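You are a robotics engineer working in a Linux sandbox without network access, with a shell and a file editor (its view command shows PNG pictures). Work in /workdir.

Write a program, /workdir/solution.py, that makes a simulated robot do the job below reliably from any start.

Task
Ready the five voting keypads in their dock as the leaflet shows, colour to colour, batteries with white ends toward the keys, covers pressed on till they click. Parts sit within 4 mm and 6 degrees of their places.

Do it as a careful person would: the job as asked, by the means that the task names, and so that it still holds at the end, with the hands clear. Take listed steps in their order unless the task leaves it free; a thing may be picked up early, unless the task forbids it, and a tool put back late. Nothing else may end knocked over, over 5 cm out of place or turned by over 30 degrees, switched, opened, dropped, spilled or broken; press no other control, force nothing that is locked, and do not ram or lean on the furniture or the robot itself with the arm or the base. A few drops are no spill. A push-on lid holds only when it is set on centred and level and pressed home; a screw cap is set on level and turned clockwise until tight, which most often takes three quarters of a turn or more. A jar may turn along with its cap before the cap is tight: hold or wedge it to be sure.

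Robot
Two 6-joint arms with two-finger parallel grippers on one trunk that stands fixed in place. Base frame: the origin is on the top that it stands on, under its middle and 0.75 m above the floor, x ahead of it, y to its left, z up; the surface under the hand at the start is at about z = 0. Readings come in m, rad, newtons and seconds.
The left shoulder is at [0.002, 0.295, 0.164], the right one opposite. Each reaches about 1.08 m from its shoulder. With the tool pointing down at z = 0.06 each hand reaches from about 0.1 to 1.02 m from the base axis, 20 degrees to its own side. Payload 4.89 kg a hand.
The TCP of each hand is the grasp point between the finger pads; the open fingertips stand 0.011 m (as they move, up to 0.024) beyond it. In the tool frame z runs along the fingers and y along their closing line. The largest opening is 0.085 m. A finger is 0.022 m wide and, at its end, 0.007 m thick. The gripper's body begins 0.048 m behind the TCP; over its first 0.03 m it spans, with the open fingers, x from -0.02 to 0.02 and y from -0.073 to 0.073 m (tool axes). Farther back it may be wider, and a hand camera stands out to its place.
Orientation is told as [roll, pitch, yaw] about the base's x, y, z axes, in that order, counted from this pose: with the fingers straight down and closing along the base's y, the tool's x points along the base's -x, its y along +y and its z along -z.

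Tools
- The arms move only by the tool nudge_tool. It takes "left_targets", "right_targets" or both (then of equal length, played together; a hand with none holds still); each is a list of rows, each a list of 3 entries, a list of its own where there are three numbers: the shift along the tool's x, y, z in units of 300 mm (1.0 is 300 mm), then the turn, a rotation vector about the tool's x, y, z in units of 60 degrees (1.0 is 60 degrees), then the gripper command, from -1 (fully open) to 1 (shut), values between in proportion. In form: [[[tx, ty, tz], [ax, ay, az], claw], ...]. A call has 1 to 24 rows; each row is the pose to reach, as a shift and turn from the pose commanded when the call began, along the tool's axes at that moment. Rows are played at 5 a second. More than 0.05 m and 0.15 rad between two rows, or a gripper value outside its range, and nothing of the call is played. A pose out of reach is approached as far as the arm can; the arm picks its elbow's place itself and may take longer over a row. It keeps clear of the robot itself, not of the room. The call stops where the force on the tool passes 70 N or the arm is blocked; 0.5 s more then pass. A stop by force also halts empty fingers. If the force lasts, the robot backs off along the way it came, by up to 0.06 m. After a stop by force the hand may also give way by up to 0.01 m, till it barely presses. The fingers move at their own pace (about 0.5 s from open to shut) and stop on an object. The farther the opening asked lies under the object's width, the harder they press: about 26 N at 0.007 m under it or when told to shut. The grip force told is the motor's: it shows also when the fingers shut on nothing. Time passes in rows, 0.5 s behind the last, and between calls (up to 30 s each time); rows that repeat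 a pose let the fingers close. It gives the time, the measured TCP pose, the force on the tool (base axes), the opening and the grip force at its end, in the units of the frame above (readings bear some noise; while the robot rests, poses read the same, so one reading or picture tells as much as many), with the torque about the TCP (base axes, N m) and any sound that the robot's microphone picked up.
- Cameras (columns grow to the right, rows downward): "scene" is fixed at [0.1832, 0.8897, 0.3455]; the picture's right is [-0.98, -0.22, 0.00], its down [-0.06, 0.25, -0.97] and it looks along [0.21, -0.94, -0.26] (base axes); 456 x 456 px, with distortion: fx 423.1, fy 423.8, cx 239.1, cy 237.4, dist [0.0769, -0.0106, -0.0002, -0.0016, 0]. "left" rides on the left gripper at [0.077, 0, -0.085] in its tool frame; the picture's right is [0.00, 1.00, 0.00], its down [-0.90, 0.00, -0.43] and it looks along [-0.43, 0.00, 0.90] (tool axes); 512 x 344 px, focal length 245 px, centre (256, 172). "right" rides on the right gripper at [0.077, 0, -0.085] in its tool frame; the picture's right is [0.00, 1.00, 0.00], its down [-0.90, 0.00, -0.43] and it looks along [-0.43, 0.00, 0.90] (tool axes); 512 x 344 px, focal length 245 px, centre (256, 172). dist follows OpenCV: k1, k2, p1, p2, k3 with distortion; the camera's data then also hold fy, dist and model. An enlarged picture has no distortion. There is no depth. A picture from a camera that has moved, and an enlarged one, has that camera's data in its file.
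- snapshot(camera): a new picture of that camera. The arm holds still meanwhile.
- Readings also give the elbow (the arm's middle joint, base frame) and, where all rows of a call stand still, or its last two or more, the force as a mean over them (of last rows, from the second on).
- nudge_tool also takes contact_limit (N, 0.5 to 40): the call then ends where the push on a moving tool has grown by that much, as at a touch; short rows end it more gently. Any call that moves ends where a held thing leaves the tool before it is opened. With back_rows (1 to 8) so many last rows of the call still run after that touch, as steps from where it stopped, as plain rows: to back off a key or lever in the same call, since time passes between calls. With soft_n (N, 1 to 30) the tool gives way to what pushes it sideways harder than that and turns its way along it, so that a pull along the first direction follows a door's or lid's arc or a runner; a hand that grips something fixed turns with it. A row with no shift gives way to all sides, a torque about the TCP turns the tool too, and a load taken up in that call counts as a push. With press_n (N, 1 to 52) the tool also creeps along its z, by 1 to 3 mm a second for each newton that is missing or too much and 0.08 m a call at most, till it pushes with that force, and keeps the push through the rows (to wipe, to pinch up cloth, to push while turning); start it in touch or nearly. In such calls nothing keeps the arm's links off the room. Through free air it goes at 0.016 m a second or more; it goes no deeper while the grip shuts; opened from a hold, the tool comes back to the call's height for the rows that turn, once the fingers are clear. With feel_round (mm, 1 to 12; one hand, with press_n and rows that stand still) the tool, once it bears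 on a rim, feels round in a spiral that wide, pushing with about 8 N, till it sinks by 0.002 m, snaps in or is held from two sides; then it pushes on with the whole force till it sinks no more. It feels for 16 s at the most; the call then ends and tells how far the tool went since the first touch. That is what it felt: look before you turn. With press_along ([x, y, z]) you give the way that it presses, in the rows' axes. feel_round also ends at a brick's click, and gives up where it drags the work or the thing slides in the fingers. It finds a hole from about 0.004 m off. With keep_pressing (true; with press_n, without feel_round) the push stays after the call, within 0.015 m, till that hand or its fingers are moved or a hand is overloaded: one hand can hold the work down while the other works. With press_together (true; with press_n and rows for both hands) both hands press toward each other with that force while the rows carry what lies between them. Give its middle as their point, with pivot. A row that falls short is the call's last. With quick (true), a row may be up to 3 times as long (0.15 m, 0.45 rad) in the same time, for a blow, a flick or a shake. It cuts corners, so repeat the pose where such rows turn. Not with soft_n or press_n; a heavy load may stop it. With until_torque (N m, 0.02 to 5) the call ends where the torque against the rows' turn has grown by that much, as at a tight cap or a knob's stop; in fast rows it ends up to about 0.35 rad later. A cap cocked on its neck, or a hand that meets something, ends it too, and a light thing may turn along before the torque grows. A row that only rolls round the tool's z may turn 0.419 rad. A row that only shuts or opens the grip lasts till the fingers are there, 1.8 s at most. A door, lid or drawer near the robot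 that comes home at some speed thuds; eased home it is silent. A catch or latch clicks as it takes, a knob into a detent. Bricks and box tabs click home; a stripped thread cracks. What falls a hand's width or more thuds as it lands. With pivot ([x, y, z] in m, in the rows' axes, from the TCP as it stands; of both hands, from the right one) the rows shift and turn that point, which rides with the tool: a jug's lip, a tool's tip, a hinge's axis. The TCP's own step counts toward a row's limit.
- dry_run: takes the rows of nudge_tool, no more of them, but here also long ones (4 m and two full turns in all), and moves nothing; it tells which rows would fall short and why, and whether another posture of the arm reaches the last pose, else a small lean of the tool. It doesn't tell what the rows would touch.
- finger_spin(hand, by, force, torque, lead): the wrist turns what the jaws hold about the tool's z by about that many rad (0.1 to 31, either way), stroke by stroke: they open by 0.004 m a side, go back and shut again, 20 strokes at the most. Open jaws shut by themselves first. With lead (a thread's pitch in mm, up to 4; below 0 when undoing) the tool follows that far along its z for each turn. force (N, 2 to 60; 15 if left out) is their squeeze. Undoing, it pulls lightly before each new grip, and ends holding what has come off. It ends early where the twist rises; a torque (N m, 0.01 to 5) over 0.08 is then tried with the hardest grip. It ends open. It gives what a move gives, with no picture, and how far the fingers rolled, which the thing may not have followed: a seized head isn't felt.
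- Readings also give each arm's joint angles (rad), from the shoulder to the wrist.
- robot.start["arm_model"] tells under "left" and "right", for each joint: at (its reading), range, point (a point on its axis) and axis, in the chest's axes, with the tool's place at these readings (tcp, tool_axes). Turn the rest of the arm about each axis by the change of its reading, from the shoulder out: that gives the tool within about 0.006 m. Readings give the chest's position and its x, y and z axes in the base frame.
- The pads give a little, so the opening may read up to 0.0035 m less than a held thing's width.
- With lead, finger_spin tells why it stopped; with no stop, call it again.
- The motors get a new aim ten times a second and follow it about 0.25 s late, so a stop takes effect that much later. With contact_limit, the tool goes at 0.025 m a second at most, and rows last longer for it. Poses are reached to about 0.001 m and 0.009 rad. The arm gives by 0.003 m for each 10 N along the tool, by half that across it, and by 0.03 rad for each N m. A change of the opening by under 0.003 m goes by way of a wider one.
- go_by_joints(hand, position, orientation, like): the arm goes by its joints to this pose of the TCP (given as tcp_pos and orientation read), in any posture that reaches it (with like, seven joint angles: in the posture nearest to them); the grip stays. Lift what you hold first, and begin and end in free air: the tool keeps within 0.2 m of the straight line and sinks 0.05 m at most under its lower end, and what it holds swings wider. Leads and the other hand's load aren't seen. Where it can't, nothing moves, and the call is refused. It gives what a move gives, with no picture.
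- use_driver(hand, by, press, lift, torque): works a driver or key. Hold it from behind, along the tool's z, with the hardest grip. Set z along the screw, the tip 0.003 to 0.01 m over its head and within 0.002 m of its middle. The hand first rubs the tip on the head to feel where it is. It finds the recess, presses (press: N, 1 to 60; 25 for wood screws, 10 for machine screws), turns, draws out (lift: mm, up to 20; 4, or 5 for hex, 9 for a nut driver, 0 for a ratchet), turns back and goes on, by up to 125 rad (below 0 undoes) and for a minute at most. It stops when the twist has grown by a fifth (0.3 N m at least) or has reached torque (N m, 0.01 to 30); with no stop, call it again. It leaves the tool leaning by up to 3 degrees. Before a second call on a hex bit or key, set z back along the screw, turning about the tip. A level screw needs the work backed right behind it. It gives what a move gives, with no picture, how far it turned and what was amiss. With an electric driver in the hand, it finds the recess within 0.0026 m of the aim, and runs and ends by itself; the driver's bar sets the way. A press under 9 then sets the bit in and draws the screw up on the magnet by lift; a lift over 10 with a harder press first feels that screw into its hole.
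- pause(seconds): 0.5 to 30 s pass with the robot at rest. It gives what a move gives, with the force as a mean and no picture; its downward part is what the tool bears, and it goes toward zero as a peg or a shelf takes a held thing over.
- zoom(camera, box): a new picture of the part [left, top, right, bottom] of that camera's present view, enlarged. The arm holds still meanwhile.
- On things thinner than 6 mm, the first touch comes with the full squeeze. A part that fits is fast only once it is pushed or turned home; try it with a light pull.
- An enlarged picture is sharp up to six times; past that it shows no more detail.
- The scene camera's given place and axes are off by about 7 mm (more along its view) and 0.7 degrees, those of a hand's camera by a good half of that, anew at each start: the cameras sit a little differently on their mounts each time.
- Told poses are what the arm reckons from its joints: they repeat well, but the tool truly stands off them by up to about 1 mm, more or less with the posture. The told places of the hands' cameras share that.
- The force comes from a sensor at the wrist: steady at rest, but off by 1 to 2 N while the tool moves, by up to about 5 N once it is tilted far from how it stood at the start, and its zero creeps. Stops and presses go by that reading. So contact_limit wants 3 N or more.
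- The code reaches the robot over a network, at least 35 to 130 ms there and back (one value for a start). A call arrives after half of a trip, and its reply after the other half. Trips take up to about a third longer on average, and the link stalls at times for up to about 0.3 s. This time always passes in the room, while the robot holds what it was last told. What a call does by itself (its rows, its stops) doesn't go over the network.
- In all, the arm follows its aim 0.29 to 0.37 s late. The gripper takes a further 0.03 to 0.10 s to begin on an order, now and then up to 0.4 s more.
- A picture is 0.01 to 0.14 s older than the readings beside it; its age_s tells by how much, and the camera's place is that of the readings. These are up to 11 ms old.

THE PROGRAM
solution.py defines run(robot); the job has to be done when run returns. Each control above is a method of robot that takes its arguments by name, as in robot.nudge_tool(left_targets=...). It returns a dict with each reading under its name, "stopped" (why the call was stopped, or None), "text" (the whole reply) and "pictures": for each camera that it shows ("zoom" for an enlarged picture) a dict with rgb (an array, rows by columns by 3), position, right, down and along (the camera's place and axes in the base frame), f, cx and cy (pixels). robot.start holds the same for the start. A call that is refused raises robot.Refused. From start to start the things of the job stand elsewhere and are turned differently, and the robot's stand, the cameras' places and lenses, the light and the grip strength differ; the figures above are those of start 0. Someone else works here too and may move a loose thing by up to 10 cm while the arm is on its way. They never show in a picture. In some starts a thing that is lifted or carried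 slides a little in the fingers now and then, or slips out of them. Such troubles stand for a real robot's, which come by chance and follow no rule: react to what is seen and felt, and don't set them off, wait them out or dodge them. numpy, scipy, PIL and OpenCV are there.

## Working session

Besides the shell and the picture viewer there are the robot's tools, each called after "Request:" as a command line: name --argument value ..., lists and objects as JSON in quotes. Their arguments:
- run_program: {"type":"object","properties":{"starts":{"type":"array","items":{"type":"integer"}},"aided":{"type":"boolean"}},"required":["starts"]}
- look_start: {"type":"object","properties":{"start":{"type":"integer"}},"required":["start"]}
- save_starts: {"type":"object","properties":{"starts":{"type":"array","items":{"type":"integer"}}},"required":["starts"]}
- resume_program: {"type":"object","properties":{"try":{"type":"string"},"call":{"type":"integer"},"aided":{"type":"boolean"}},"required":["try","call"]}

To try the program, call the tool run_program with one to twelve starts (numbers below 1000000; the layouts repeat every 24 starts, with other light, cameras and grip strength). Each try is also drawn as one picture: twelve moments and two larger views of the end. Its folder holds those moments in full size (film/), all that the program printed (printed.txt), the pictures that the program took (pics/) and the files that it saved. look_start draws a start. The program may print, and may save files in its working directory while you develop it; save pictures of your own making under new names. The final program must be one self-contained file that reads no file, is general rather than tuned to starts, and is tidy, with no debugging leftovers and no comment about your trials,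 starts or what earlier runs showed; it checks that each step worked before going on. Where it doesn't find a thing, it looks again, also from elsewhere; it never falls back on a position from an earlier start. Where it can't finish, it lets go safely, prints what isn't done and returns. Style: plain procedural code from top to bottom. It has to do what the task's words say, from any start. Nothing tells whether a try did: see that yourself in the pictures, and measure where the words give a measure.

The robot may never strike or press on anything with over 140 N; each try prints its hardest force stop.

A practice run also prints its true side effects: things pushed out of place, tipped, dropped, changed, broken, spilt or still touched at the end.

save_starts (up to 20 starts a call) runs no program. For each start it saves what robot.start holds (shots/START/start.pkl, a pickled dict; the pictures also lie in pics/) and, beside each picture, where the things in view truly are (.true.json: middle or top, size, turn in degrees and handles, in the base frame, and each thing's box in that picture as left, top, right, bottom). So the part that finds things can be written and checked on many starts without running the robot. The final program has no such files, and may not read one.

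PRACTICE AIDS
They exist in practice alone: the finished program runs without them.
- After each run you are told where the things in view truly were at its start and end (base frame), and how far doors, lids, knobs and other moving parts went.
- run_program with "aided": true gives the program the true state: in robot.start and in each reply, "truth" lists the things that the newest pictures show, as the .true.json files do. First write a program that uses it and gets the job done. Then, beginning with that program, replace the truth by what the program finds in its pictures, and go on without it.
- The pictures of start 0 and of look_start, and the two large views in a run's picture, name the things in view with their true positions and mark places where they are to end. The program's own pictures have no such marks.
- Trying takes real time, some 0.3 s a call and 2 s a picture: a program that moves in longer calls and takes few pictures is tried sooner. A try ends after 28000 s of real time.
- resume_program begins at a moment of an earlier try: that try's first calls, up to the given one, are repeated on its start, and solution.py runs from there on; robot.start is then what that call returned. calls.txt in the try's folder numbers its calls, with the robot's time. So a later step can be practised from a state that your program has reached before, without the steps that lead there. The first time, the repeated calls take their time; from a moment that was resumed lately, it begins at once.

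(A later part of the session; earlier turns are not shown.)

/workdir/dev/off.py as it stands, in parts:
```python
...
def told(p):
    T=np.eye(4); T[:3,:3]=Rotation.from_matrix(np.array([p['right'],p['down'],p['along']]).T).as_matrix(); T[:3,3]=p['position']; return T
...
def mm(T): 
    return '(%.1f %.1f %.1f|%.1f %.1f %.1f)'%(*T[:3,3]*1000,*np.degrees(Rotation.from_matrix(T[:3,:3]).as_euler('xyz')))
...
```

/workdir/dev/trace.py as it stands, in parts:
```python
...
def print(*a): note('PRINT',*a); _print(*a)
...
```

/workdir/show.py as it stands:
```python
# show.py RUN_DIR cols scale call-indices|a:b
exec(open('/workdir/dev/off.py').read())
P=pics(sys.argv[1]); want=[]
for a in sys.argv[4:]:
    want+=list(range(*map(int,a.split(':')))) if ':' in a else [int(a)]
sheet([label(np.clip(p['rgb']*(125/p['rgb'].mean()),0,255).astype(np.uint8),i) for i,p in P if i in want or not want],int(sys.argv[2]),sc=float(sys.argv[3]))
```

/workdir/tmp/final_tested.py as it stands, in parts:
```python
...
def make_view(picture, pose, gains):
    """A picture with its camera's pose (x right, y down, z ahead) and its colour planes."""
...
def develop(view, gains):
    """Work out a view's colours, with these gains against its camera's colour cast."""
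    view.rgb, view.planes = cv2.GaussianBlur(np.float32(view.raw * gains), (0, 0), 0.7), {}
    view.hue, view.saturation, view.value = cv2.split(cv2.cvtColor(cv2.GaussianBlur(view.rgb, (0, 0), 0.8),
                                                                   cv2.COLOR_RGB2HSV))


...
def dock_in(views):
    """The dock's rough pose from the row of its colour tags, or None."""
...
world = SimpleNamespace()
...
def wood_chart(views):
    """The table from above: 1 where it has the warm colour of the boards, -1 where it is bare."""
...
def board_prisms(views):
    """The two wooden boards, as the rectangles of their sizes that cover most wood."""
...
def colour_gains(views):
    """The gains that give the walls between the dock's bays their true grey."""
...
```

View /workdir/runs/034_start222/film.png

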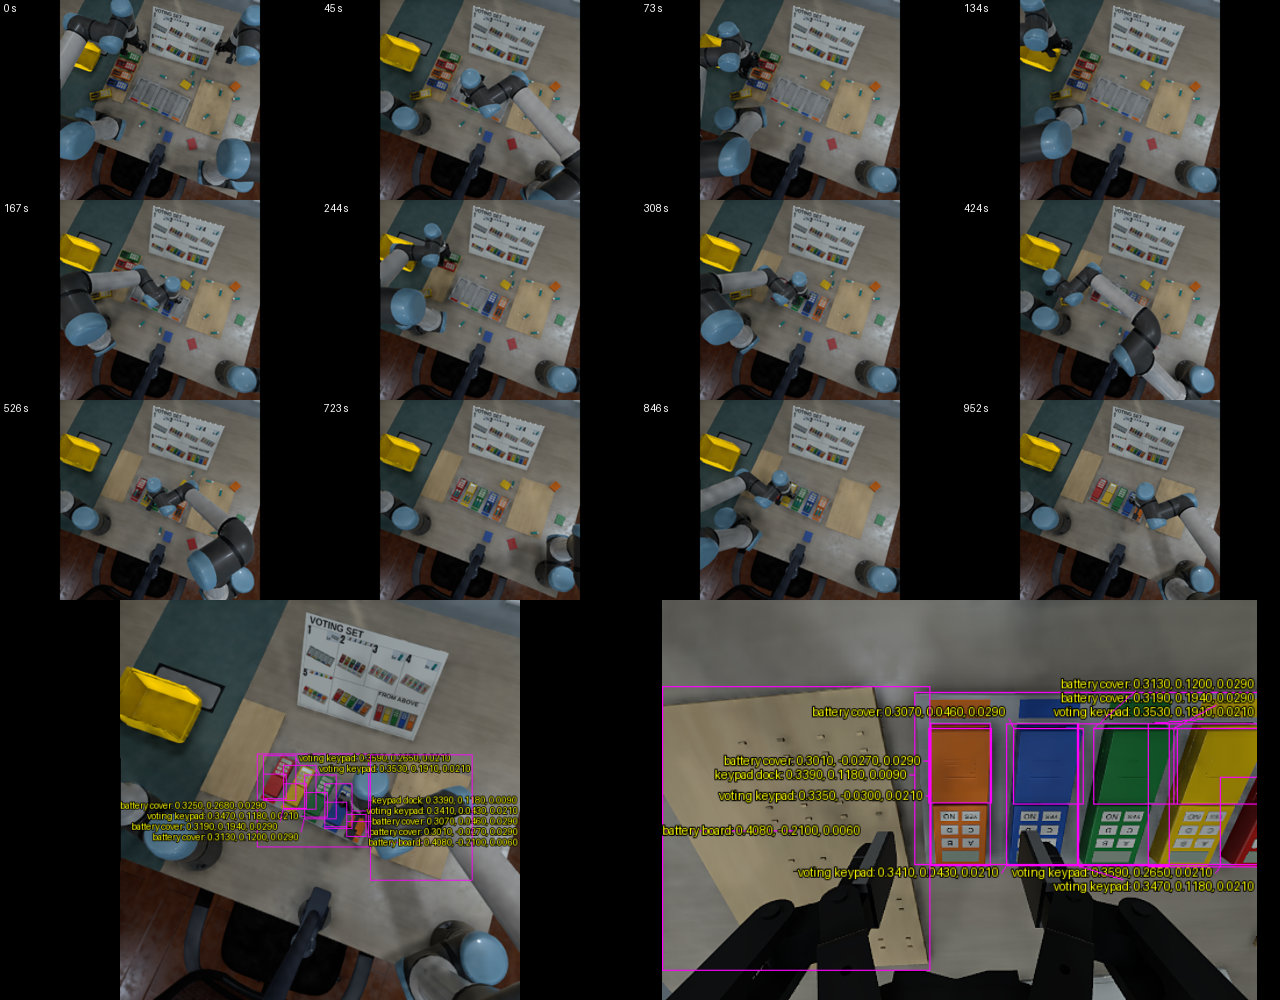

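```bash
cd /workdir && sed -n 1425,1500p solution.py; grep -n "^def " solution.py | sed -n 38,95p; python3 show.py runs/034_start222 4 0.6 39:80 2>&1 | tail -3
```

```text
    worry = min(sum(np.linalg.norm((failed - pose)[:2, 3]) < 0.03 for _, failed in world.balked) / 2, 3)
    for grip, arm in product(world.grips[thing.kind], world.arms):
        cost = grip.cost + worry + (0 if grip.plain else 6) + (0 if arm is world.busy else 1.2)
        tool = pose @ grip.tool
        if cost >= limit or not (fits(arm, tool) and fits(arm, hover_over(tool))):
            continue
        room, opening = room_at(tool, grip.width, prisms)
        cost += max(5 - room / MM, 0) ** 2 / 2 + (0 if room > 0 else TIGHT)
        if room > -2 * MM and cost < limit:
            direct = grip.plain and seat is not None and can_set(arm, seat, grip)
            cost += 6 if grip.plain and not direct else 0
            if cost < limit:
                limit, best = cost, SimpleNamespace(arm=arm, thing=thing, seat=seat, grip=grip, opening=opening,
                                                    room=room, direct=direct, cost=cost)
    return best


def pick(plan):
    """Take up a thing. Returns False, with nothing touched, where the plan needs to be made anew."""
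    arm, thing, grip = plan.arm, plan.thing, plan.grip
    take_turn(arm)
    arm.opening, tool = plan.opening, thing.pose @ grip.tool
    world.spot = thing.pose[:3, 3]
    drawn_out = 0.7 * CARRYING_HEIGHT if np.linalg.norm(from_post(tool)) < 0.12 else 0
    if not approach(arm, hover_over(tool), tool, outward(raised(tool, CARRYING_HEIGHT), drawn_out)):
        return False
    pose = refit(look(arm, around(thing.kind, thing.pose, 0.025)), thing)
    if pose is None:
        forget(thing)
        raise Setback(f"the {name_of(thing)} is not where it was")
    thing.pose, tool = pose, pose @ grip.tool
    if not within_reach(arm, tool) or room_at(tool, grip.width, obstacles(thing))[0] < min(plan.room - MM, 2.5 * MM):
        return False
    straight(arm, tool @ frame((0, 0, -grip.depth)))
    correct(arm, tool @ frame((0, 0, -grip.depth)), np.clip(plan.room / 3, 0.5 * MM, 1.2 * MM))
    width = set_fingers(arm, grip.width - SQUEEZE) if feel_way(arm, tool, 6) < 2.5 * MM else 0
    forget(thing)
    if not -4.5 * MM < width - grip.width < 2.5 * MM:
        world.balked.append((arm, tool))
        set_fingers(arm, plan.opening)
        straight(arm, hover_over(tool), rest=0)
        raise Setback(f"the {name_of(thing)} was not gripped")
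    slip = offset(tool, tool_pose(arm))
    in_hand = frame((-slip[0], 0, -slip[2])) @ grip.in_hand
    arm.load = SimpleNamespace(thing=thing, width=width, in_hand=in_hand)
    rise(arm, max(CARRYING_HEIGHT, pose[2, 3] + 0.02))
    return True


def see_load(arm):
    """Measure how the thing sits between the fingers, where it may have slid or tipped."""
    load = arm.load
    kind, colour = load.thing.kind, load.thing.colour
    view = look(arm, around(kind, tool_pose(arm) @ load.in_hand, 0.012), at_load=True)
    if kind == "cover":
        hide(view, np.vstack([carry(bay_pose(colour), box_corners(-0.09, -0.07, 0.026, 0.01, 0.01)),
                              carry(bay_pose(colour), box_corners(-0.069, 0.069, 0.026, 0.015, 0.026))]))
    loose = 3 if load.thing.fallen else 1
    slack = np.array([3 * MM, 0.4 * MM, 0.8 * MM * loose, 1e-4 if kind == "battery" else 0.01, 0.05, 0.008])
    pose, quality = fit_pose([view], kind, colour, view.tool @ load.in_hand, slack, 2.5 * MM)
    if quality < 0.85:
        pads, unmoved = frame((0, 0, tip_length(load.width) - 4 * MM)), quality
        for along, down, pitch in product((0, 5, -5, 11, -11), (0, 4), (0, 0.15, -0.15, 0.3, -0.3)):
            slid = pads @ frame((along * MM, 0, down * MM), (0, pitch, 0)) @ np.linalg.inv(pads)
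            other = fit_pose([view], kind, colour, view.tool @ slid @ load.in_hand, slack, 4 * MM)
            if other[1] > max(quality, unmoved + 0.12):
                pose, quality = other
    if quality < 0.47:
        raise Setback(f"the {name_of(load.thing)} does not show between the fingers")
    load.in_hand = np.linalg.inv(view.tool) @ pose


def let_go(arm):
    """Open just enough to free the thing; returns it."""
    load, arm.load = arm.load, None
    set_fingers(arm, load.width + 9 * MM)
355:def whiteness(view, pose, *patch):
359:def guess_battery(view, outline):
366:def guess_box(view, outline):
380:def white_end_shows(view, pose):
394:def resting(kind, pose):
410:def make_thing(kind, colour, pose, quality, fallen):
415:def fit_resting(view, kind, colour, pose):
428:def best_fit(fit, guess):
437:def fit_lying(view, kind, colour, guess):
441:def plausible(view, kind, colour, pose):
450:def things_in(view):
469:def overlap(a, b):
475:def distinct(things):
485:def name_of(thing):
489:def from_above(view, image, chart, z):
500:def best_rectangle(scores, chart, size, rim=0.0):
521:def dock_in(views):
560:def reading(arm, name):
564:def tool_pose(arm):
569:def camera_anchor(arm, picture):
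575:def make_arm(name, side):
587:def heading(arm, distance, bearing):
591:def station_of(arm, tool):
600:def tool_at(arm, station):
608:def within_reach(arm, tool):
615:def tip_length(opening):
620:def hand_shape(opening):
630:def prism(pose, half_x, half_y, top, radius=0.0, bottom=-1.0):
635:def outline_of(block):
649:def prisms_of(kind, pose):
660:def obstacles(*but):
667:def on_dock(thing):
672:def shoulders(arm, tool):
683:def level_gaps(points, prisms):
692:def ground_under(points):
697:def clearance(pose, balls, prisms):
704:def fits(arm, tool):
714:def moving_shape(arm):
724:def rows_to(arm, poses):
731:def play(arm, poses, **options):
748:def line(start, goal, step=0.04):
755:def arc(arm, start, goal, sag, hop):
773:def routes(arm, goal):
786:def from_post(pose):
791:def outward(pose, distance):
795:def near_robot(poses):
799:def feasible(arm, poses):
804:def check_hold(arm):
811:def follow(arm, poses, rest=2):
822:def straight(arm, goal, rest=2):
826:def next_leg(arm, goal, checks):
838:def approach(arm, goal, *beyond):
852:def travel(arm, goal):
857:def rise(arm, height):
867:def correct(arm, goal, tolerance):
875:def feel_way(arm, goal, limit):
890:def press(arm, force):
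894:def wiggle(arm, radius):
    P=pics(sys.argv[1]); want=[]
  File "<string>", line 34, in pics
FileNotFoundError: [Errno 2] No such file or directory: 'runs/034_start222/log.pkl'
```

```bash
cd /workdir && sed -n 415,485p solution.py; sed -n '/^def refit/,/^def /p' solution.py; python3 - <<'EOF'
from PIL import Image, ImageDraw
import glob, os
names = "053 055 058 060 063 066 067 069 070 072 073 077 081 083 085 090 099 100 109 111".split()
sheet = Image.new("RGB", (400*4, 280*5))
for i, n in enumerate(names):
    p = glob.glob(f"runs/034_start222/pics/{n}_*.png")[0]
    im = Image.open(p).convert("RGB"); im.thumbnail((400, 280))
    ImageDraw.Draw(im).text((3, 3), os.path.basename(p), fill=(255, 255, 0))
    sheet.paste(im, (400*(i%4), 280*(i//4)))
sheet.save("tmp/ends.png")
EOF
```

```text
def fit_resting(view, kind, colour, pose):
    """Fit a loose thing to a view, taking its height and slope from what it lies on."""
    for reach in (5 * MM, 2 * MM):
        middle = carry(pose, (0, 0, SIZE[kind][2] / 2))
        pose, tipped = resting(kind, pose)
        sight = middle - view.pose[:3, 3]
        pose[:2, 3] += sight[:2] / sight[2] * (pose[2, 3] + SIZE[kind][2] / 2 - middle[2])
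        height, slope = (1.2 * MM, 0.05) if tipped else (0.5 * MM, 0.003)
        slack = (1e-4, 1e-4, slope, 0.15) if kind == "battery" else (height, slope, slope, 0.1)
        pose, quality = fit_pose([view], kind, colour, pose, (4 * MM, 4 * MM, *slack), reach)
    return pose, quality


def best_fit(fit, guess):
    """The best of a fit's results from guess and from beside it, since shading can pass for an end of a part."""
    best = fit(guess)
    for x, y in ((3, 0), (-3, 0), (0, 2), (0, -2)):
        if 0.4 < best[1] < 0.88:
            best = max(best, fit(best[0] @ frame((x * MM, y * MM, 0))), key=lambda result: result[1])
    return best


def fit_lying(view, kind, colour, guess):
    return make_thing(kind, colour, *best_fit(lambda pose: fit_resting(view, kind, colour, pose), guess), fallen=False)


def plausible(view, kind, colour, pose):
    """Whether a fitted part is coloured where it should be, and a battery white at the right end."""
    (length, width), middle = PATCH[kind]
    x0, x1 = (-0.066, -0.003) if kind == "keypad" else (middle - 0.42 * length, middle + 0.42 * length)
    coloured = colour_mask(view, colour, 0.8 * HUES[colour][2][2])
    filled = patch_values(view, coloured, pose, x0, x1, -0.35 * width, 0.35 * width, 0.75 * SIZE[kind][2]).mean()
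    return filled > (0.25 if kind == "keypad" else 0.8) and (kind != "battery" or white_end_shows(view, pose) > 0)


def things_in(view):
    """All keypads, covers and batteries that lie wholly in the view."""
    things = []
    for colour in HUES:
        for outline in blobs(view, colour):
            if colour == "teal":
                kind, poses = "battery", guess_battery(view, outline)
                pose = max(poses, key=lambda pose: white_end_shows(view, pose), default=None)
            else:
                kind, pose = guess_box(view, outline)
            if pose is None or any(thing.kind == kind and thing.quality > 0.8 and
                                   overlap(thing, make_thing(kind, colour, pose, 0, False)) for thing in things):
                continue
            thing = fit_lying(view, kind, colour, pose)
            if thing.quality > 0.5 and plausible(view, kind, colour, thing.pose):
                things.append(thing)
    return distinct(things)


def overlap(a, b):
    """Whether two sightings of one colour take up the same place."""
    middles = [carry(thing.pose, (PATCH[thing.kind][1], 0, SIZE[thing.kind][2] / 2)) for thing in (a, b)]
    return a.colour == b.colour and np.linalg.norm(middles[0] - middles[1]) < (0.0115 if a.kind == "battery" else 0.05)


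def distinct(things):
    """Of several sightings of one thing, keep the best. Half a keypad can pass for a cover."""
    kept = []
    for thing in sorted(things, key=lambda thing: (thing.kind != "keypad", -thing.quality)):
        if not any(overlap(thing, other) or (thing.kind != "battery" and name_of(thing) == name_of(other))
                   for other in kept):
            kept.append(thing)
    return kept


def name_of(thing):
def refit(view, thing):
    """The thing's pose, fitted anew near its known place, or None if it is not there."""
    if thing.fallen:
        slack = (2 * MM, 2 * MM, 0.4 * MM, 1e-4 if thing.kind == "battery" else 0.01, 0.01, 0.03)
        pose, quality = fit_pose([view], thing.kind, thing.colour, thing.pose, slack, 2.5 * MM)
    else:
        found = fit_lying(view, thing.kind, thing.colour, thing.pose)
        pose, quality = found.pose, found.quality
    if quality < 0.55 * (thing.quality if thing.fallen else 1):
        return None
    return pose if thing.kind != "battery" or white_end_shows(view, pose) > -0.15 * thing.fallen else None


def forget(thing):
```

View /workdir/tmp/ends.png

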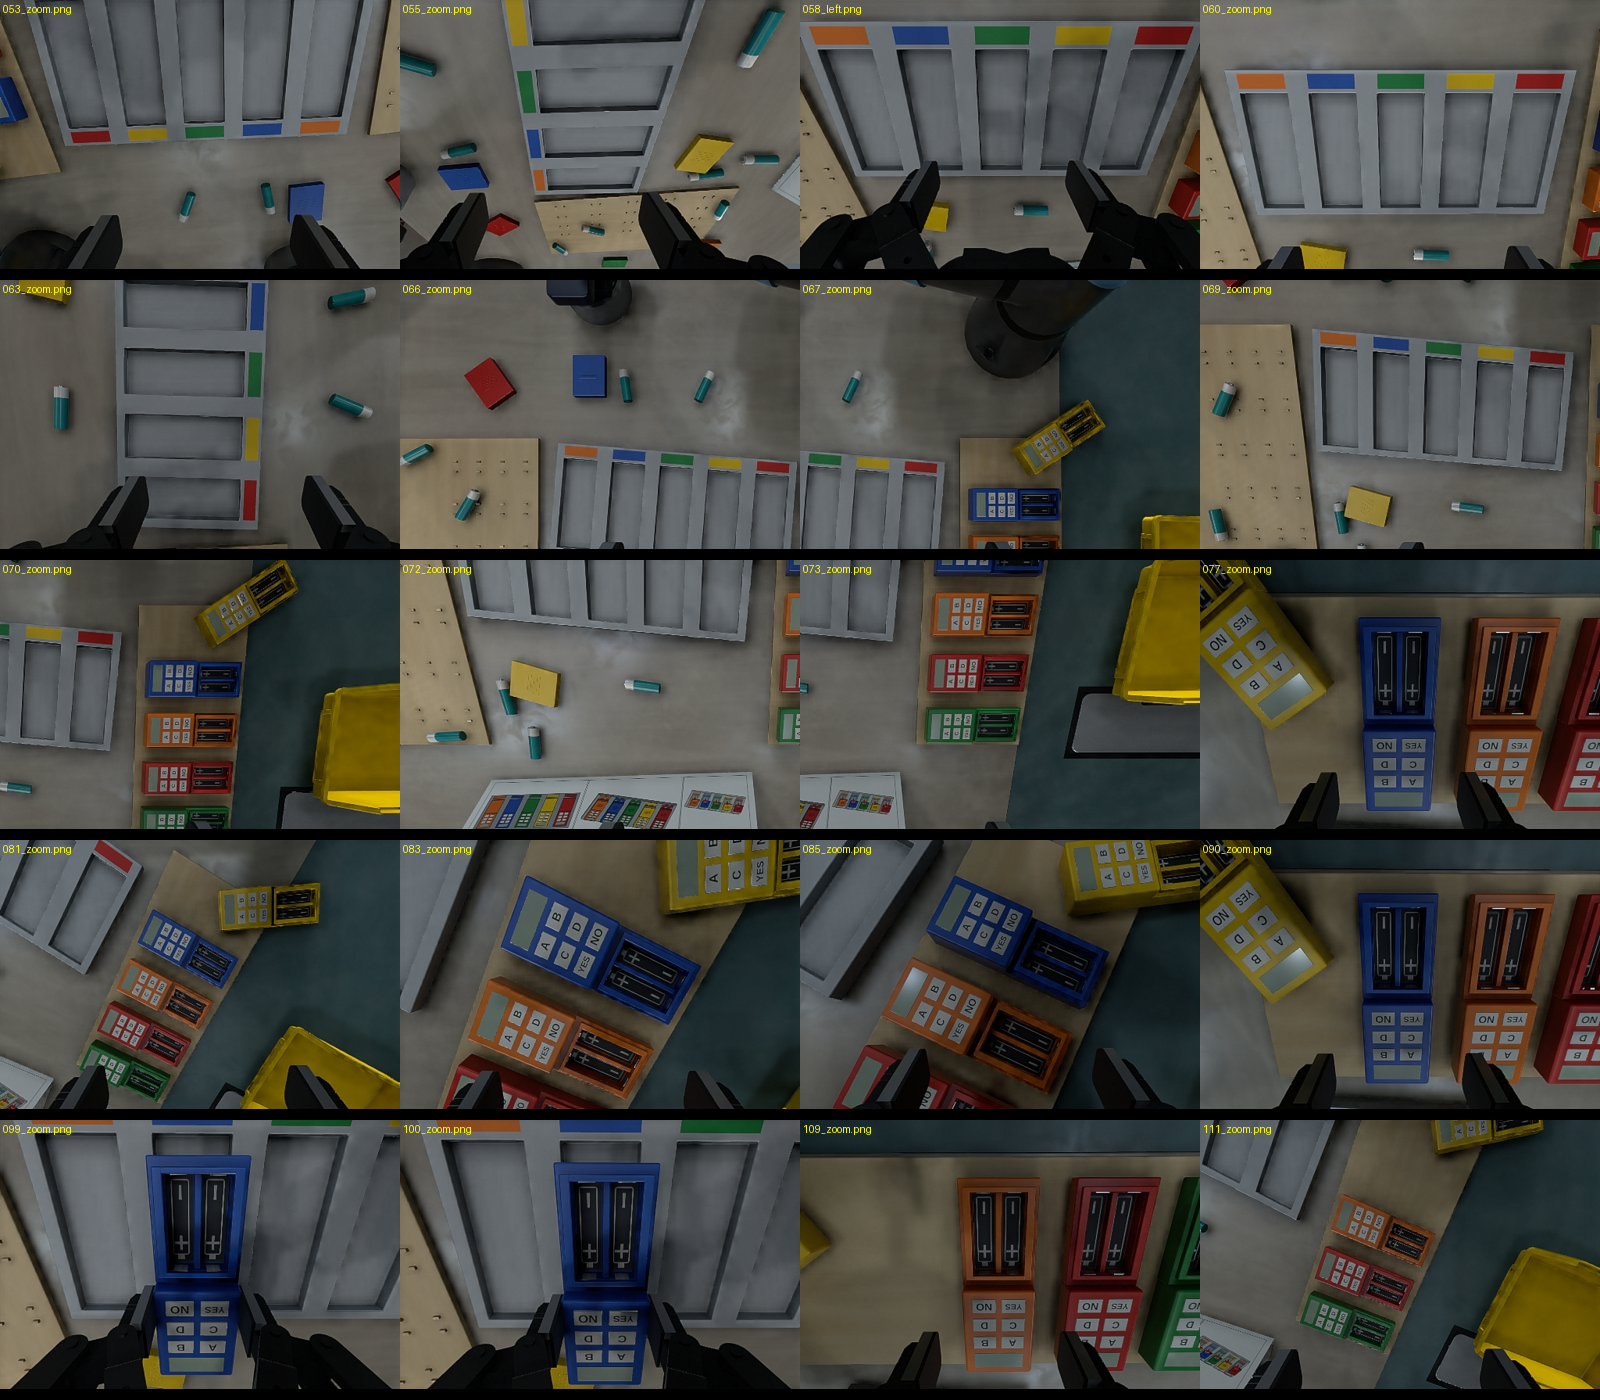

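```bash
cd /workdir && cat src/e_survey.py; sed -n 489,557p solution.py; cat dev/off.py; ls dev
```

```text
# ---------------------------------------------------------------- getting to know the table

TABLE_CHART = SimpleNamespace(middle=np.array([0.4, 0]), cell=2 * MM, count=800)


def robot_prisms():
    """The table top, the mast with its upper part that leans back, and the arms' feet with their shoulders."""
    prisms = [TABLE, *MAST, prism(frame((-0.12, 0, 0)), 0.1, 0, 1, 0.03)]
    for arm in world.arms:
        prisms += [prism(level(*arm.foot, 0, 0), 0, 0, 0.03, 0.078), prism(level(*arm.foot, 0, 0), 0, 0, 0.23, 0.062)]
    return prisms


def tall_points(first, second):
    """Corners that show in two views and stand well above the table."""
    grey = [np.uint8(view.value * 250 / view.value.max()) for view in (first, second)]
    here = cv2.goodFeaturesToTrack(grey[0], 700, 0.01, 4, mask=1 - first.hidden)[:, 0]
    guess = np.float32(project(second, on_plane(first, here, 0.1)))
    there, tracked, _ = cv2.calcOpticalFlowPyrLK(*grey, here, guess, winSize=(17, 17), maxLevel=2,
                                                 flags=cv2.OPTFLOW_USE_INITIAL_FLOW)
    lenses = [np.array([[view.f, 0, view.centre[0]], [0, view.f, view.centre[1]], [0, 0, 1]])
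              @ np.linalg.inv(view.pose)[:3] for view in (first, second)]
    points = cv2.triangulatePoints(*lenses, here.T.astype(float), there.T.astype(float)).T
    points = points[:, :3] / points[:, 3:]
    sound = (tracked[:, 0] == 1) & (np.linalg.norm(project(second, points) - there, axis=1) < 1)
    return points[sound & (points[:, 2] > 0.04) & (points[:, 2] < 0.4) & (abs(points[:, :2]) < 1.2).all(axis=1)]


def leaflet_prisms(points):
    """Steps that enclose the sloping sheet on which most of the points lie."""
    best = points[:0]
    for a, b, c in np.random.default_rng(0).choice(points, (300, 3)) if len(points) else ():
        normal = np.cross(b - a, c - a)
        near = abs((points - a) @ normal) < 0.007 * np.linalg.norm(normal)
        if near.sum() > len(best) and abs(normal[2]) < 0.85 * np.linalg.norm(normal):
            best = points[near]
    if len(best) < 30:
        return []
    normal = np.linalg.svd(best - best.mean(axis=0))[2][2]
    normal *= np.sign(normal[2])
    face = level(*best.mean(axis=0)[:2], 0, np.arctan2(-normal[1], -normal[0]))
    run_back = normal[2] / np.hypot(*normal[:2])
    across = np.sort(carry(np.linalg.inv(face), best)[:, 1])[[1, -2]] + (-0.015, 0.015)
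    top = np.sort(best[:, 2])[-2] + 0.025
    back = (top - best[:, 2].mean()) * run_back + 0.05
    prisms = []
    for low in np.arange(0, top, 0.025):
        front = (low - best[:, 2].mean()) * run_back
        prisms.append(prism(face @ frame(((front + back) / 2, across.mean(), 0)),
                            (back - front) / 2, np.ptp(across) / 2, low + 0.025))
    return prisms


def find_leaflet(arm):
    for y, yaw in ((0.08, 0), (-0.1, 0), (0.15, 0.4), (-0.1, -0.4)):
        views = []
        for side in (0.03, -0.03):
            travel(arm, frame((0.4, y + side, 0.4)) @ pointing_down(yaw, -0.5))
            views.append(look(arm))
        prisms = leaflet_prisms(tall_points(*views))
        if prisms:
            return prisms
    return []


def wood_chart(views):
    """The table from above: 1 where it has the warm colour of the boards, -1 where it is bare."""
    warmth, seen = np.sum([from_above(view, view.rgb @ (1, 1, -2) / (view.rgb.sum(axis=2) + 1), TABLE_CHART, BOARD_Z)
                           for view in views], axis=0)
    warmth /= np.maximum(seen, 1)
    warmth -= np.median(warmth[(seen > 0) & (abs(warmth - 0.04) < 0.12)])
    return np.float32(np.interp(warmth, (-0.1, -0.06, 0.03, 0.1, 0.22, 0.28), (-0.2, -1, -1, 1, 1, 0)) * (seen > 0))


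def board_prisms(views):
    """The two wooden boards, as the rectangles of their sizes that cover most wood."""
    wood, prisms = wood_chart(views), []
    for size, pegs in BOARDS:
        _, mean, pose, outline = best_rectangle(wood, TABLE_CHART, size)
        if mean > 0.1:
            prisms += [prism(pose, size[0] / 2 - inset, size[1] / 2 - inset, top)
                       for inset, top in ((0, BOARD_Z), (0.012, BOARD_Z + pegs))]
            cv2.fillConvexPoly(wood, outline, -1)
    return prisms


def bin_prisms(views):
    """The yellow bin that stands beside the boards, if the views show it."""
    points = []
    for view in views:
        mask = colour_mask(view, "yellow", HUES["yellow"][2][1]).astype(np.uint8)
        for contour in cv2.findContours(mask, cv2.RETR_EXTERNAL, cv2.CHAIN_APPROX_SIMPLE)[0]:
            footprint = np.float32(on_plane(view, contour[:, 0], 0)[:, :2])
            if cv2.contourArea(footprint) > 0.011 and min(cv2.minAreaRect(footprint)[1]) > 0.09:
                points += list(footprint)
    if not points:
        return []
    middle, (length, width), degrees = cv2.minAreaRect(np.array(points))
    return [prism(level(*middle, 0, np.radians(degrees)), length / 2, width / 2, BIN_HEIGHT, 0.015)]


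def fit_camera(arm, views, dock):
    """Fit the camera's place on the hand and the dock's pose together; returns the pose and its agreement.

    The edges are first sought where each view on its own puts the dock, since the views do not agree yet.
    """
    eye, step = arm.eye, np.zeros(12)
    slack = np.array([4 * MM] * 3 + [0.008] * 3 + [0.02, 0.02, 1 * MM, 0.002, 0.002, 0.1])

    def apply(trial):
        arm.eye = shifted(eye, (trial * slack)[:6])
        for view in views:
            view.pose = view.anchor @ arm.eye
        return shifted(dock, (trial * slack)[6:])

    guesses = [dock if (own := dock_in([view])) is None else own for view in views]
    for reach in np.array([12, 9, 5, 2.5, 1.5, 0.8]) * MM:
        edges = dock_edges() + (bay_edges() if reach < 2 * MM else [])
        matches = [match_edges(view, guess, edges, reach) for view, guess in zip(views, guesses)]
        scales = [max(0.25 * reach / pixel_size(view, dock[:3, 3]), 0.5) for view in views]
        step = least_squares(lambda trial: np.r_[robust_gaps(views, apply(trial), matches, scales), trial],
                             step, method="lm").x
        guesses = [apply(step)] * len(views)
    return guesses[0], np.median([agreement(view, guesses[0], match) for view, match in zip(views, matches)])


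def colour_gains(views):
    """The gains that give the walls between the dock's bays their true grey."""
    walls = carry(world.dock, [(x, y, SIZE["dock"][2]) for x in np.linspace(-0.06, 0.07, 14) for y in WALL_Y])
    greys = []
    for view in views:
        pixels = project(view, walls)
        greys += list(sample(view.raw, pixels)[0][in_sight(view, pixels)])
    grey = np.median(greys, axis=0)
    return DOCK_GREY * grey.mean() / grey


def calibrate(arm):
    """Learn the camera's place on the hand and its colour cast from views of the dock, near, far and all round."""
    take_turn(arm)
    for _ in range(3):
        spot, views = carry(world.dock, (TAG_X / 2, 0, SIZE["dock"][2])), []
        plan = ((0, 0.34, 0), (0, 0.19, 0), (1.6, 0.27, 0.35), (3.1, 0.32, 0), (3.1, 0.2, -0.3), (-1.6, 0.25, -0.35))
        tools = [overlook(arm, spot, distance, pointing_down(yaw_of(world.dock) + yaw + extra, pitch))
                 for yaw, distance, pitch in plan for extra in (0, 0.4, -0.4)]
        choices = [[tool for tool in tools[k:k + 3] if roomy(arm, tool)][:1] for k in range(0, len(tools), 3)]
        for tool in sorted(sum(choices, []), key=lambda tool: station_of(arm, tool)[5]):
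            if approach(arm, tool):
                views.append(look(arm, carry(world.dock, box_corners(-0.1, 0.08, 0.2, 0.018, 0.018))))
        rough = dock_in(views)
        if rough is not None:
            eye = arm.eye
            world.dock, quality = fit_camera(arm, views, rough)
            if quality > 0.55:
                arm.mount, arm.gains = np.linalg.inv(views[-1].tool) @ views[-1].pose, colour_gains(views)
                return
            arm.eye = eye
        world.dock = find_dock(sweep(arm))
        take_turn(arm)
    raise Setback(f"the {arm.name} camera could not be set by the dock")


def sweep(arm, shift=0.0):
    """Enlarged views of the arm's half of the table."""
    take_turn(arm)
    arm.opening, views = WIDEST, []
    width, height = arm.picture_size.tolist()
    for x, y, pitch in ((0.36, 0.2, 0.45), (0.45, 0.24, 0.27), (0.54, 0.27, 0.1)):
        travel(arm, frame((x - abs(shift) / 2, arm.side * (y + shift), 0.38)) @ pointing_down(shift, pitch))
        for left in (0, round(0.387 * width)):
            views.append(look(arm, box=[left, 0, left + round(0.613 * width), round(0.613 * height)]))
    return views


def move_dock(pose):
    for thing in world.things:
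        if thing.seated:
            thing.pose = pose @ np.linalg.inv(world.dock) @ thing.pose
    world.dock = pose


def find_dock(views):
    """Find the dock in these views, or else in new ones from elsewhere."""
    tries = [(arm, shift) for shift in (0, -0.15, 0.12) for arm in free_arms()[::-1]]
    while (pose := dock_in(views)) is None:
        if not tries:
            raise Setback("the dock is nowhere to be seen")
        views = views + sweep(*tries.pop(0))
    return pose


def follow_dock(views):
    """Take the dock's place from these views if they show that it has moved.

    A row of tags straight ahead of the known one is passed over: the faces of seated keypads look like that.
    """
    rough = dock_in(views)
    if rough is not None:
        pose, _ = fit_pose(views, "dock", None, rough, (5 * MM, 5 * MM, 0.5 * MM, 0.002, 0.002, 0.05), 6 * MM)
        ahead, aside, _, _, _, turn = offset(world.dock, pose)
        on_keypads = (ahead > 0.01 and abs(aside) < 0.012 and abs(turn) < 0.05
                      and any(thing.seated for thing in world.things))
        if np.linalg.norm((ahead, aside, 0.15 * turn)) > 2 * MM and not on_keypads:
            move_dock(pose)


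def refit(view, thing):
    """The thing's pose, fitted anew near its known place, or None if it is not there."""
    if thing.fallen:
        slack = (2 * MM, 2 * MM, 0.4 * MM, 1e-4 if thing.kind == "battery" else 0.01, 0.01, 0.03)
        pose, quality = fit_pose([view], thing.kind, thing.colour, thing.pose, slack, 2.5 * MM)
    else:
        found = fit_lying(view, thing.kind, thing.colour, thing.pose)
        pose, quality = found.pose, found.quality
    if quality < 0.55 * (thing.quality if thing.fallen else 1):
        return None
    return pose if thing.kind != "battery" or white_end_shows(view, pose) > -0.15 * thing.fallen else None


def forget(thing):
    world.things = [other for other in world.things if other is not thing]


def review(views):
    """Follow the dock, and forget the loose things whose places show in full, but without them."""
    follow_dock(views)
    for thing in [thing for thing in world.things if not thing.seated]:
        frame_of_it = around(thing.kind, thing.pose, 4 * MM)
        showing = [view for view in views if in_sight(view, project(view, frame_of_it)).all()]
        if showing and all(refit(view, thing) is None for view in showing):
            forget(thing)


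def take_stock(views):
    """Add to the known things those that lie plainly on the table or on the boards."""
    for thing in distinct([thing for view in views for thing in things_in(view) if not on_dock(thing)]):
        if (thing.kind, thing.colour) in missing() and not any(overlap(thing, other) for other in world.things):
            world.things.append(thing)


def missing():
    """Kind and colour of each part whose place is not known."""
    known = world.things + [arm.load.thing for arm in world.arms if arm.load]
    return list((Counter((seat.kind, seat.shade) for seat in world.seats)
                 - Counter((thing.kind, thing.colour) for thing in known)).elements())


# ---------------------------------------------------------------- finding what lies askew

# The slants (roll, pitch) from which the fit of a part is begun.
SLANTS = {"keypad": ((0, 0), (0, 0.15), (0, -0.15), (0.3, 0), (-0.3, 0)),
          "cover": ((0, 0), (0, 0.3), (0, -0.3), (0.35, 0), (-0.35, 0)),
          "battery": ((0, 0), (0, 0.3), (0, -0.3), (0, 0.6), (0, -0.6))}


def colour_scores(view, kind, colour):
    """1 where a view has a part's colour and -1 where not; little where a known thing accounts for it."""
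    mask = colour_mask(view, colour, HUES[colour][2][1]).astype(np.uint8)
    if kind == "keypad":
        cv2.drawContours(mask, cv2.findContours(mask, cv2.RETR_EXTERNAL, cv2.CHAIN_APPROX_NONE)[0], -1, 1, cv2.FILLED)
    known = np.zeros_like(mask)
    for thing in world.things:
        if (thing.kind, thing.colour) == (kind, colour):
            hide(view, carry(thing.pose, corners(kind)), known)
    for x, y, yaw, half_x, half_y, _, top, _ in world.leaflet:
        hide(view, carry(level(x, y, 0, yaw), box_corners(-half_x, half_x, half_y, top - 0.025, top)), known)
    return np.float32(np.where(mask, 1 - 0.7 * known, -1))


def sprawl(view, colour):
    """Where on the table's chart a colour spreads wider than any part, as it does on the floor, mat or bin."""
    laid, shown = from_above(view, colour_mask(view, colour, HUES[colour][2][2], 2), TABLE_CHART, 0.02)
    core = cv2.erode(np.uint8(cv2.blur(laid + ~shown, (7, 7)) > 0.4), np.ones((55, 55), np.uint8))
    return cv2.dilate(core, np.ones((59, 59), np.uint8)) > 0


def likely_spots(views, kind, colour):
    """Places where the views show a patch that may be a missing part, the likeliest first."""
    found, size = [], np.array(PATCH[kind][0]) * 0.85
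    for view in views:
        scores, _ = from_above(view, colour_scores(view, kind, colour), TABLE_CHART, 0.02)
        scores[sprawl(view, colour)] = 0
        for _ in range(3):
            merit, mean, pose, outline = best_rectangle(scores, TABLE_CHART, size, 4 * MM)
            if mean < 0.3:
                break
            found.append((merit, raised(pose, 0.02)[:3, 3]))
            cv2.circle(scores, outline.mean(axis=0).astype(int).tolist(), 25, -1, cv2.FILLED)
    spots = []
    for _, spot in sorted(found, key=lambda each: -each[0]):
        if all(np.linalg.norm(spot - other) > 0.04 for other in spots):
            spots.append(spot)
    return spots


def fit_fallen(views, kind, colour, spot):
    """Find a part in any pose near a spot from two close views; returns it, or None."""
    (length, width), middle = PATCH[kind]
    chart = SimpleNamespace(middle=spot[:2], cell=MM, count=int((length + 0.1) / MM))
    scores = [colour_scores(view, kind, colour) for view in views]
    starts = []
    for z in np.arange(0, 0.046, 0.004) + SIZE[kind][2] / 2:
        laid = np.min([from_above(view, image, chart, z)[0] for view, image in zip(views, scores)], axis=0)
        merit, _, pose, _ = best_rectangle(laid, chart, (length, width), 3 * MM)
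        starts.append((merit, raised(pose, z)))
    slack = (5 * MM, 5 * MM, 5 * MM, 1e-4 if kind == "battery" else 0.2, 0.2, 0.15)
    best = None
    for (_, start), flip, slant in product(sorted(starts, key=lambda each: -each[0])[:3],
                                           (0,) if kind == "cover" else (0, np.pi), SLANTS[kind]):
        guess = start @ level(0, 0, 0, flip) @ frame(turn=(*slant, 0)) @ frame((-middle, 0, -SIZE[kind][2] / 2))
        pose, _ = fit_pose(views, kind, colour, guess, slack, 6 * MM)
        pose, quality = fit_pose(views, kind, colour, pose, slack, 2 * MM)
        patch = (middle - 0.4 * length, middle + 0.4 * length, -0.3 * width, 0.3 * width, 0.8 * SIZE[kind][2])
        filled = min(patch_values(view, image, pose, *patch).mean() for view, image in zip(views, scores))
        thing = make_thing(kind, colour, pose, quality, fallen=True)
        if (filled > 0.2 and quality > (best.quality if best else 0.4)
                and not any(kind == other.kind and overlap(thing, other) for other in world.things)
                and (kind != "battery" or sum(white_end_shows(view, pose) for view in views) > 0)):
            best = thing
    return best


def hunt(views):
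    """Look closely wherever the views show the colour of a missing part."""
    for kind, colour in missing():
        for spot in likely_spots(views, kind, colour)[:4]:
            half = SIZE[kind][0] / 2 + 0.03
            first = look_at(spot, 0.21, half)
            second = first and look_at(spot, 0.21, half, unlike=first)
            thing = second and fit_fallen([first, second], kind, colour, spot)
            if thing:
                world.things.append(thing)
                break


def survey(shift):
    """Look over the whole table."""
    views = [view for arm in free_arms() for view in sweep(arm, shift)]
    review(views)
    hunt(views)


def learn_table():
    """Find the leaflet, the dock, the boards and the parts, and set both cameras."""
    left, right = world.arms
    world.fixtures = robot_prisms()
    take_turn(right)
    station = station_of(right, right.aim)
    travel(right, tool_at(right, (min(station[0], 0.45), station[1], 0.4, 0, 0, station[5])))
    world.leaflet = find_leaflet(right)
    world.fixtures += world.leaflet
    views = sweep(right)
    world.dock = find_dock(views)
    calibrate(right)
    calibrate(left)
    views += sweep(left)
    for view in views:
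        view.pose = view.anchor @ view.arm.eye
        develop(view, view.arm.gains)
    world.boards = board_prisms(views)
    world.fixtures += bin_prisms(views)
    take_stock(views)
    world.spot = world.dock[:3, 3]
    hunt(views)
def from_above(view, image, chart, z):
    """An image laid onto the level plane at height z, and where on that chart the view sees the plane."""
    steps = (np.arange(chart.count) - (chart.count - 1) / 2) * chart.cell
    x, y = np.meshgrid(steps + chart.middle[0], steps + chart.middle[1])
    pixels = project(view, np.c_[x.ravel(), y.ravel(), np.full(x.size, z)])
    shown, laid = in_sight(view, pixels), np.zeros(x.size, np.float32)
    u, v = np.round(pixels[shown]).astype(int).T
    laid[shown] = image[v, u]
    return laid.reshape(x.shape), shown.reshape(x.shape)


def best_rectangle(scores, chart, size, rim=0.0):
    """The rectangle that covers the highest scores on a chart, with low ones in a rim round it.

    Returns its merit, its mean score, its pose, and its corners on the chart.
    """
    centre = (chart.count - 1) / 2

    def best_at(degrees):
        turn = cv2.getRotationMatrix2D((centre, centre), degrees, 1)
        turned = cv2.warpAffine(scores, turn, scores.shape)
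        inner, outer = (cv2.blur(turned, tuple(int((side + extra) / chart.cell) | 1 for side in size))
                        for extra in (0, 2 * rim))
        _, merit, _, place = cv2.minMaxLoc(2 * inner - outer)
        return merit, inner[place[::-1]], degrees, tuple(cv2.invertAffineTransform(turn) @ (*place, 1))

    rough = max(best_at(degrees) for degrees in range(-90, 90, 5))[2]
    merit, mean, degrees, place = max(best_at(rough + change) for change in np.arange(-3, 3.1, 0.75))
    pose = level(*chart.middle + (np.array(place) - centre) * chart.cell, 0, np.radians(degrees))
    return merit, mean, pose, np.int32(cv2.boxPoints((place, np.array(size) / chart.cell, degrees)))


def dock_in(views):
    """The dock's rough pose from the row of its colour tags, or None."""
    tags = []
    for view in views:
        for colour in COLOURS:
            for outline in blobs(view, colour):
                middle, length, width, yaw = ground_rectangle(view, outline, SIZE["dock"][2])
                if 0.042 < length < 0.058 and 0.007 < width < 0.021:
                    tags.append((colour, middle, yaw))
    best, best_count = None, 2
    for first, second in ((a, b) for a in tags for b in tags if BAY_Y[a[0]] > BAY_Y[b[0]]):
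        across = first[1] - second[1]
        if abs(np.linalg.norm(across) - BAY_Y[first[0]] + BAY_Y[second[0]]) > 0.01:
            continue
        pose = level(*first[1], 0, np.arctan2(-across[0], across[1])) @ frame((-TAG_X, -BAY_Y[first[0]], 0))
        count = len({colour for colour, middle, yaw in tags if abs(np.cos(yaw - yaw_of(pose))) < 0.25
                     and np.linalg.norm(carry(pose, (TAG_X, BAY_Y[colour], 0))[:2] - middle) < 0.009})
        count += np.linalg.norm(across) * (count > 2)
        if count > best_count:
            best, best_count = pose, count
    return best


# ---------------------------------------------------------------- arms

DOWN = np.diag([-1.0, 1.0, -1.0, 1.0])
SHOULDER_HEIGHT, SIDE_STEP, WRIST, HAND = 0.164, 0.134, 0.1, 0.242
WIDEST, SHUT = 0.085, 0.0
# Edges of a finger: half their length, how far out from the pad and how far up from the tip they lie (mm).
FINGER = ((11, 0, 0), (11, 7, 0), (7.2, 11.2, 6.5), (7.2, 13, 12), (11, 7, 22), (13, 24, 42))
PARKED = np.array([0.45, 2.58, 0.55, 0, 0, 0])

world = SimpleNamespace()


class Setback(Exception):
    """A step did not come off."""
import sys,pickle,json,time,glob
exec(''.join(open(f).read() for f in sorted(glob.glob('/workdir/src/[a-y]_*.py'))))
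np.set_printoptions(precision=3,suppress=True,linewidth=200)
def told(p):
    T=np.eye(4); T[:3,:3]=Rotation.from_matrix(np.array([p['right'],p['down'],p['along']]).T).as_matrix(); T[:3,3]=p['position']; return T
def truth(s):
    th={}
    for c in ['scene','left','right']:
        for t in json.load(open(f'/workdir/shots/{s%24}/pics/000_{c}.true.json'))['things']: th[(t['name'],tuple(t['centre']))]=t
    return list(th.values())
def canvas(view,gain=1.5,sc=1):
    return cv2.resize(np.clip(view.rgb*gain,0,255).astype(np.uint8),None,fx=sc,fy=sc,interpolation=cv2.INTER_CUBIC)
def paint(im,view,kind,colour,pose,text='',col=(255,0,255)):
    sc=im.shape[1]/view.hue.shape[1]
    for sh,rows in edges_of(kind,colour,view,pose):
        px=project(view,carry(pose,rows[:,:3]))
        for q in (px[in_sight(view,px)]+.5)*sc-.5: cv2.circle(im,tuple(np.round(q*16).astype(int).tolist()),12,col,-1,cv2.LINE_AA,4)
    if text: cv2.putText(im,text,tuple((project(view,carry(pose,(.025,0,.01)))*sc).astype(int).tolist()),0,.4,(255,255,0),1)
class End(Exception): pass
class Replay:
    class Refused(Exception): pass
    def __init__(s,d,upto=None):
        s.start,s.log=pickle.load(open(d+'/log.pkl','rb')); s.i=0; s.upto=upto or len(s.log)
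    def __getattr__(s,n):
        def g(**k):
            if s.i>=s.upto: raise End()
            m,kk,r=s.log[s.i]; s.i+=1
            if m!=n: raise End('diverged at %d: %s vs %s'%(s.i-1,m,n))
            return r
        return g
def mm(T): 
    return '(%.1f %.1f %.1f|%.1f %.1f %.1f)'%(*T[:3,3]*1000,*np.degrees(Rotation.from_matrix(T[:3,:3]).as_euler('xyz')))
def pics(d):
    st,L=pickle.load(open(d+'/log.pkl','rb'))
    return [(i,list(r['pictures'].values())[0]) for i,(n,k,r) in enumerate(L) if n in('zoom','snapshot')]
def sheet(ims,cols,out='/workdir/tmp/a.png',sc=1):
    ims=list(ims)
    while len(ims)%cols: ims.append(ims[0]*0)
    im=np.vstack([np.hstack(ims[i:i+cols]) for i in range(0,len(ims),cols)])[...,::-1]
    cv2.imwrite(out,im if sc==1 else cv2.resize(im,None,fx=sc,fy=sc,interpolation=cv2.INTER_AREA if sc<1 else cv2.INTER_CUBIC))
def label(im,t):
    im=np.ascontiguousarray(im); cv2.putText(im,str(t),(4,16),0,.55,(0,255,255),2); return im

def load_cache(name):
    c=pickle.load(open('/workdir/cache/%s.pkl'%name,'rb')); views=[]
    for f in c['views']:
        v=make_view(f['pic'],f['vpose'],1); v.hidden=np.unpackbits(f['hidden'])[:v.hue.size].reshape(v.hue.shape).copy(); v.tool=f['tool']; v.index=f['i']; views.append(v)
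    world.boards,world.dock,world.leaflet,world.fixtures=c['boards'],c['dock'],c['leaflet'],c['fixtures']
    world.arms=[SimpleNamespace(**a) for a in c['arms']]; world.things=[]; world.balked=[]; world.busy=world.arms[0]
    world.seats=[SimpleNamespace(kind=k,colour=col,side=s,shade='teal' if k=='battery' else col,thing=None,tries=0,doubts=0,pressed=False) for k,s in (("keypad", 0), ("battery", 1), ("battery", -1), ("cover", 0)) for col in COLOURS]
    for half in (views[:len(views)//2],views[len(views)//2:]):
        g=colour_gains(half)
        for v in half: develop(v,g); v.gains=g
    return views

def load_fits(what,kind=None):
    for f in sorted(glob.glob('/workdir/fits/*.pkl')):
        for r in pickle.load(open(f,'rb')):
            t=r['thing'] if r['what']=='hover' else r['load'].thing
            if r['what']==what and kind in (None,t.kind):
                v=make_view(r['pic'],r['vpose'],1); v.hidden=np.unpackbits(r['hidden'])[:v.hue.size].reshape(v.hue.shape).copy(); v.tool=r['tool']
                if what=='load': v.hidden[:]=0; hide_fingers(v,r['load'].width)
                world.boards,world.dock,world.things=r['boards'],r['dock'],r['things']; r['tag']='%s:%d'%(r['run'][9:],r['i'])
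                yield r,v,t
base0.py
cache.py
drop.py
e1.py
e2.py
e3.py
e4.py
e5.py
e6.py
e7.py
e8.py
ed.py
ends.py
fits.py
groove.py
logger.py
mast.py
meas.py
names.py
off.py
profile.py
rep.py
sum.py
t1.py
t2.py
t3.py
t4.py
t5.py
t6.py
t7.py
t8.py
t9.py
trace.py
```

```bash
cd /workdir && cat runs/034_start222/pics/066_zoom.json; echo; cat > dev/board.py <<'EOF'
exec(open('/workdir/dev/off.py').read())
from PIL import Image
def load(run, n):
    p = glob.glob(f'{run}/pics/{n:03d}_*.json')[0]
    j = json.load(open(p)); j['rgb'] = np.array(Image.open(p[:-4] + 'png').convert('RGB'))
    return make_view(j, told(j), 1)
run = 'runs/034_start222'
right = [load(run, n) for n in (13, 14, 16, 17, 19, 20)]; left = [load(run, n) for n in (66, 67, 69, 70, 72, 73)]
for half in (right, left):
    world.dock = dock_in(half); g = colour_gains(half); print(mm(world.dock), g)
    for v in half: develop(v, g)
views = right + left
wood = wood_chart(views)
print(np.array(board_prisms(views)))
cv2.imwrite('tmp/a.png', np.uint8((wood + 1) * 127))
EOF
OMP_NUM_THREADS=1 timeout 200 python3 dev/board.py
```

```text
{"position": [0.3267, 0.2009, 0.4899], "right": [-0.0006, 1.0, -0.003], "down": [1.0, 0.0005, -0.0069], "along": [-0.0069, -0.003, -1.0], "f": 399.2, "cx": 417.4, "cy": 280.4, "age_s": 0.015}
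(337.4 108.6 0.0|0.0 0.0 -3.6) [0.985 0.994 1.02 ]
(338.1 117.0 0.0|0.0 0.0 -5.2) [0.996 0.995 1.008]
[[ 0.407 -0.211  0.     0.177  0.115  0.     0.008 -1.   ]
 [ 0.407 -0.211  0.     0.165  0.103  0.     0.01  -1.   ]
 [ 0.743 -0.74  -0.934  0.177  0.081  0.     0.008 -1.   ]
 [ 0.743 -0.74  -0.934  0.165  0.069  0.     0.008 -1.   ]]
```

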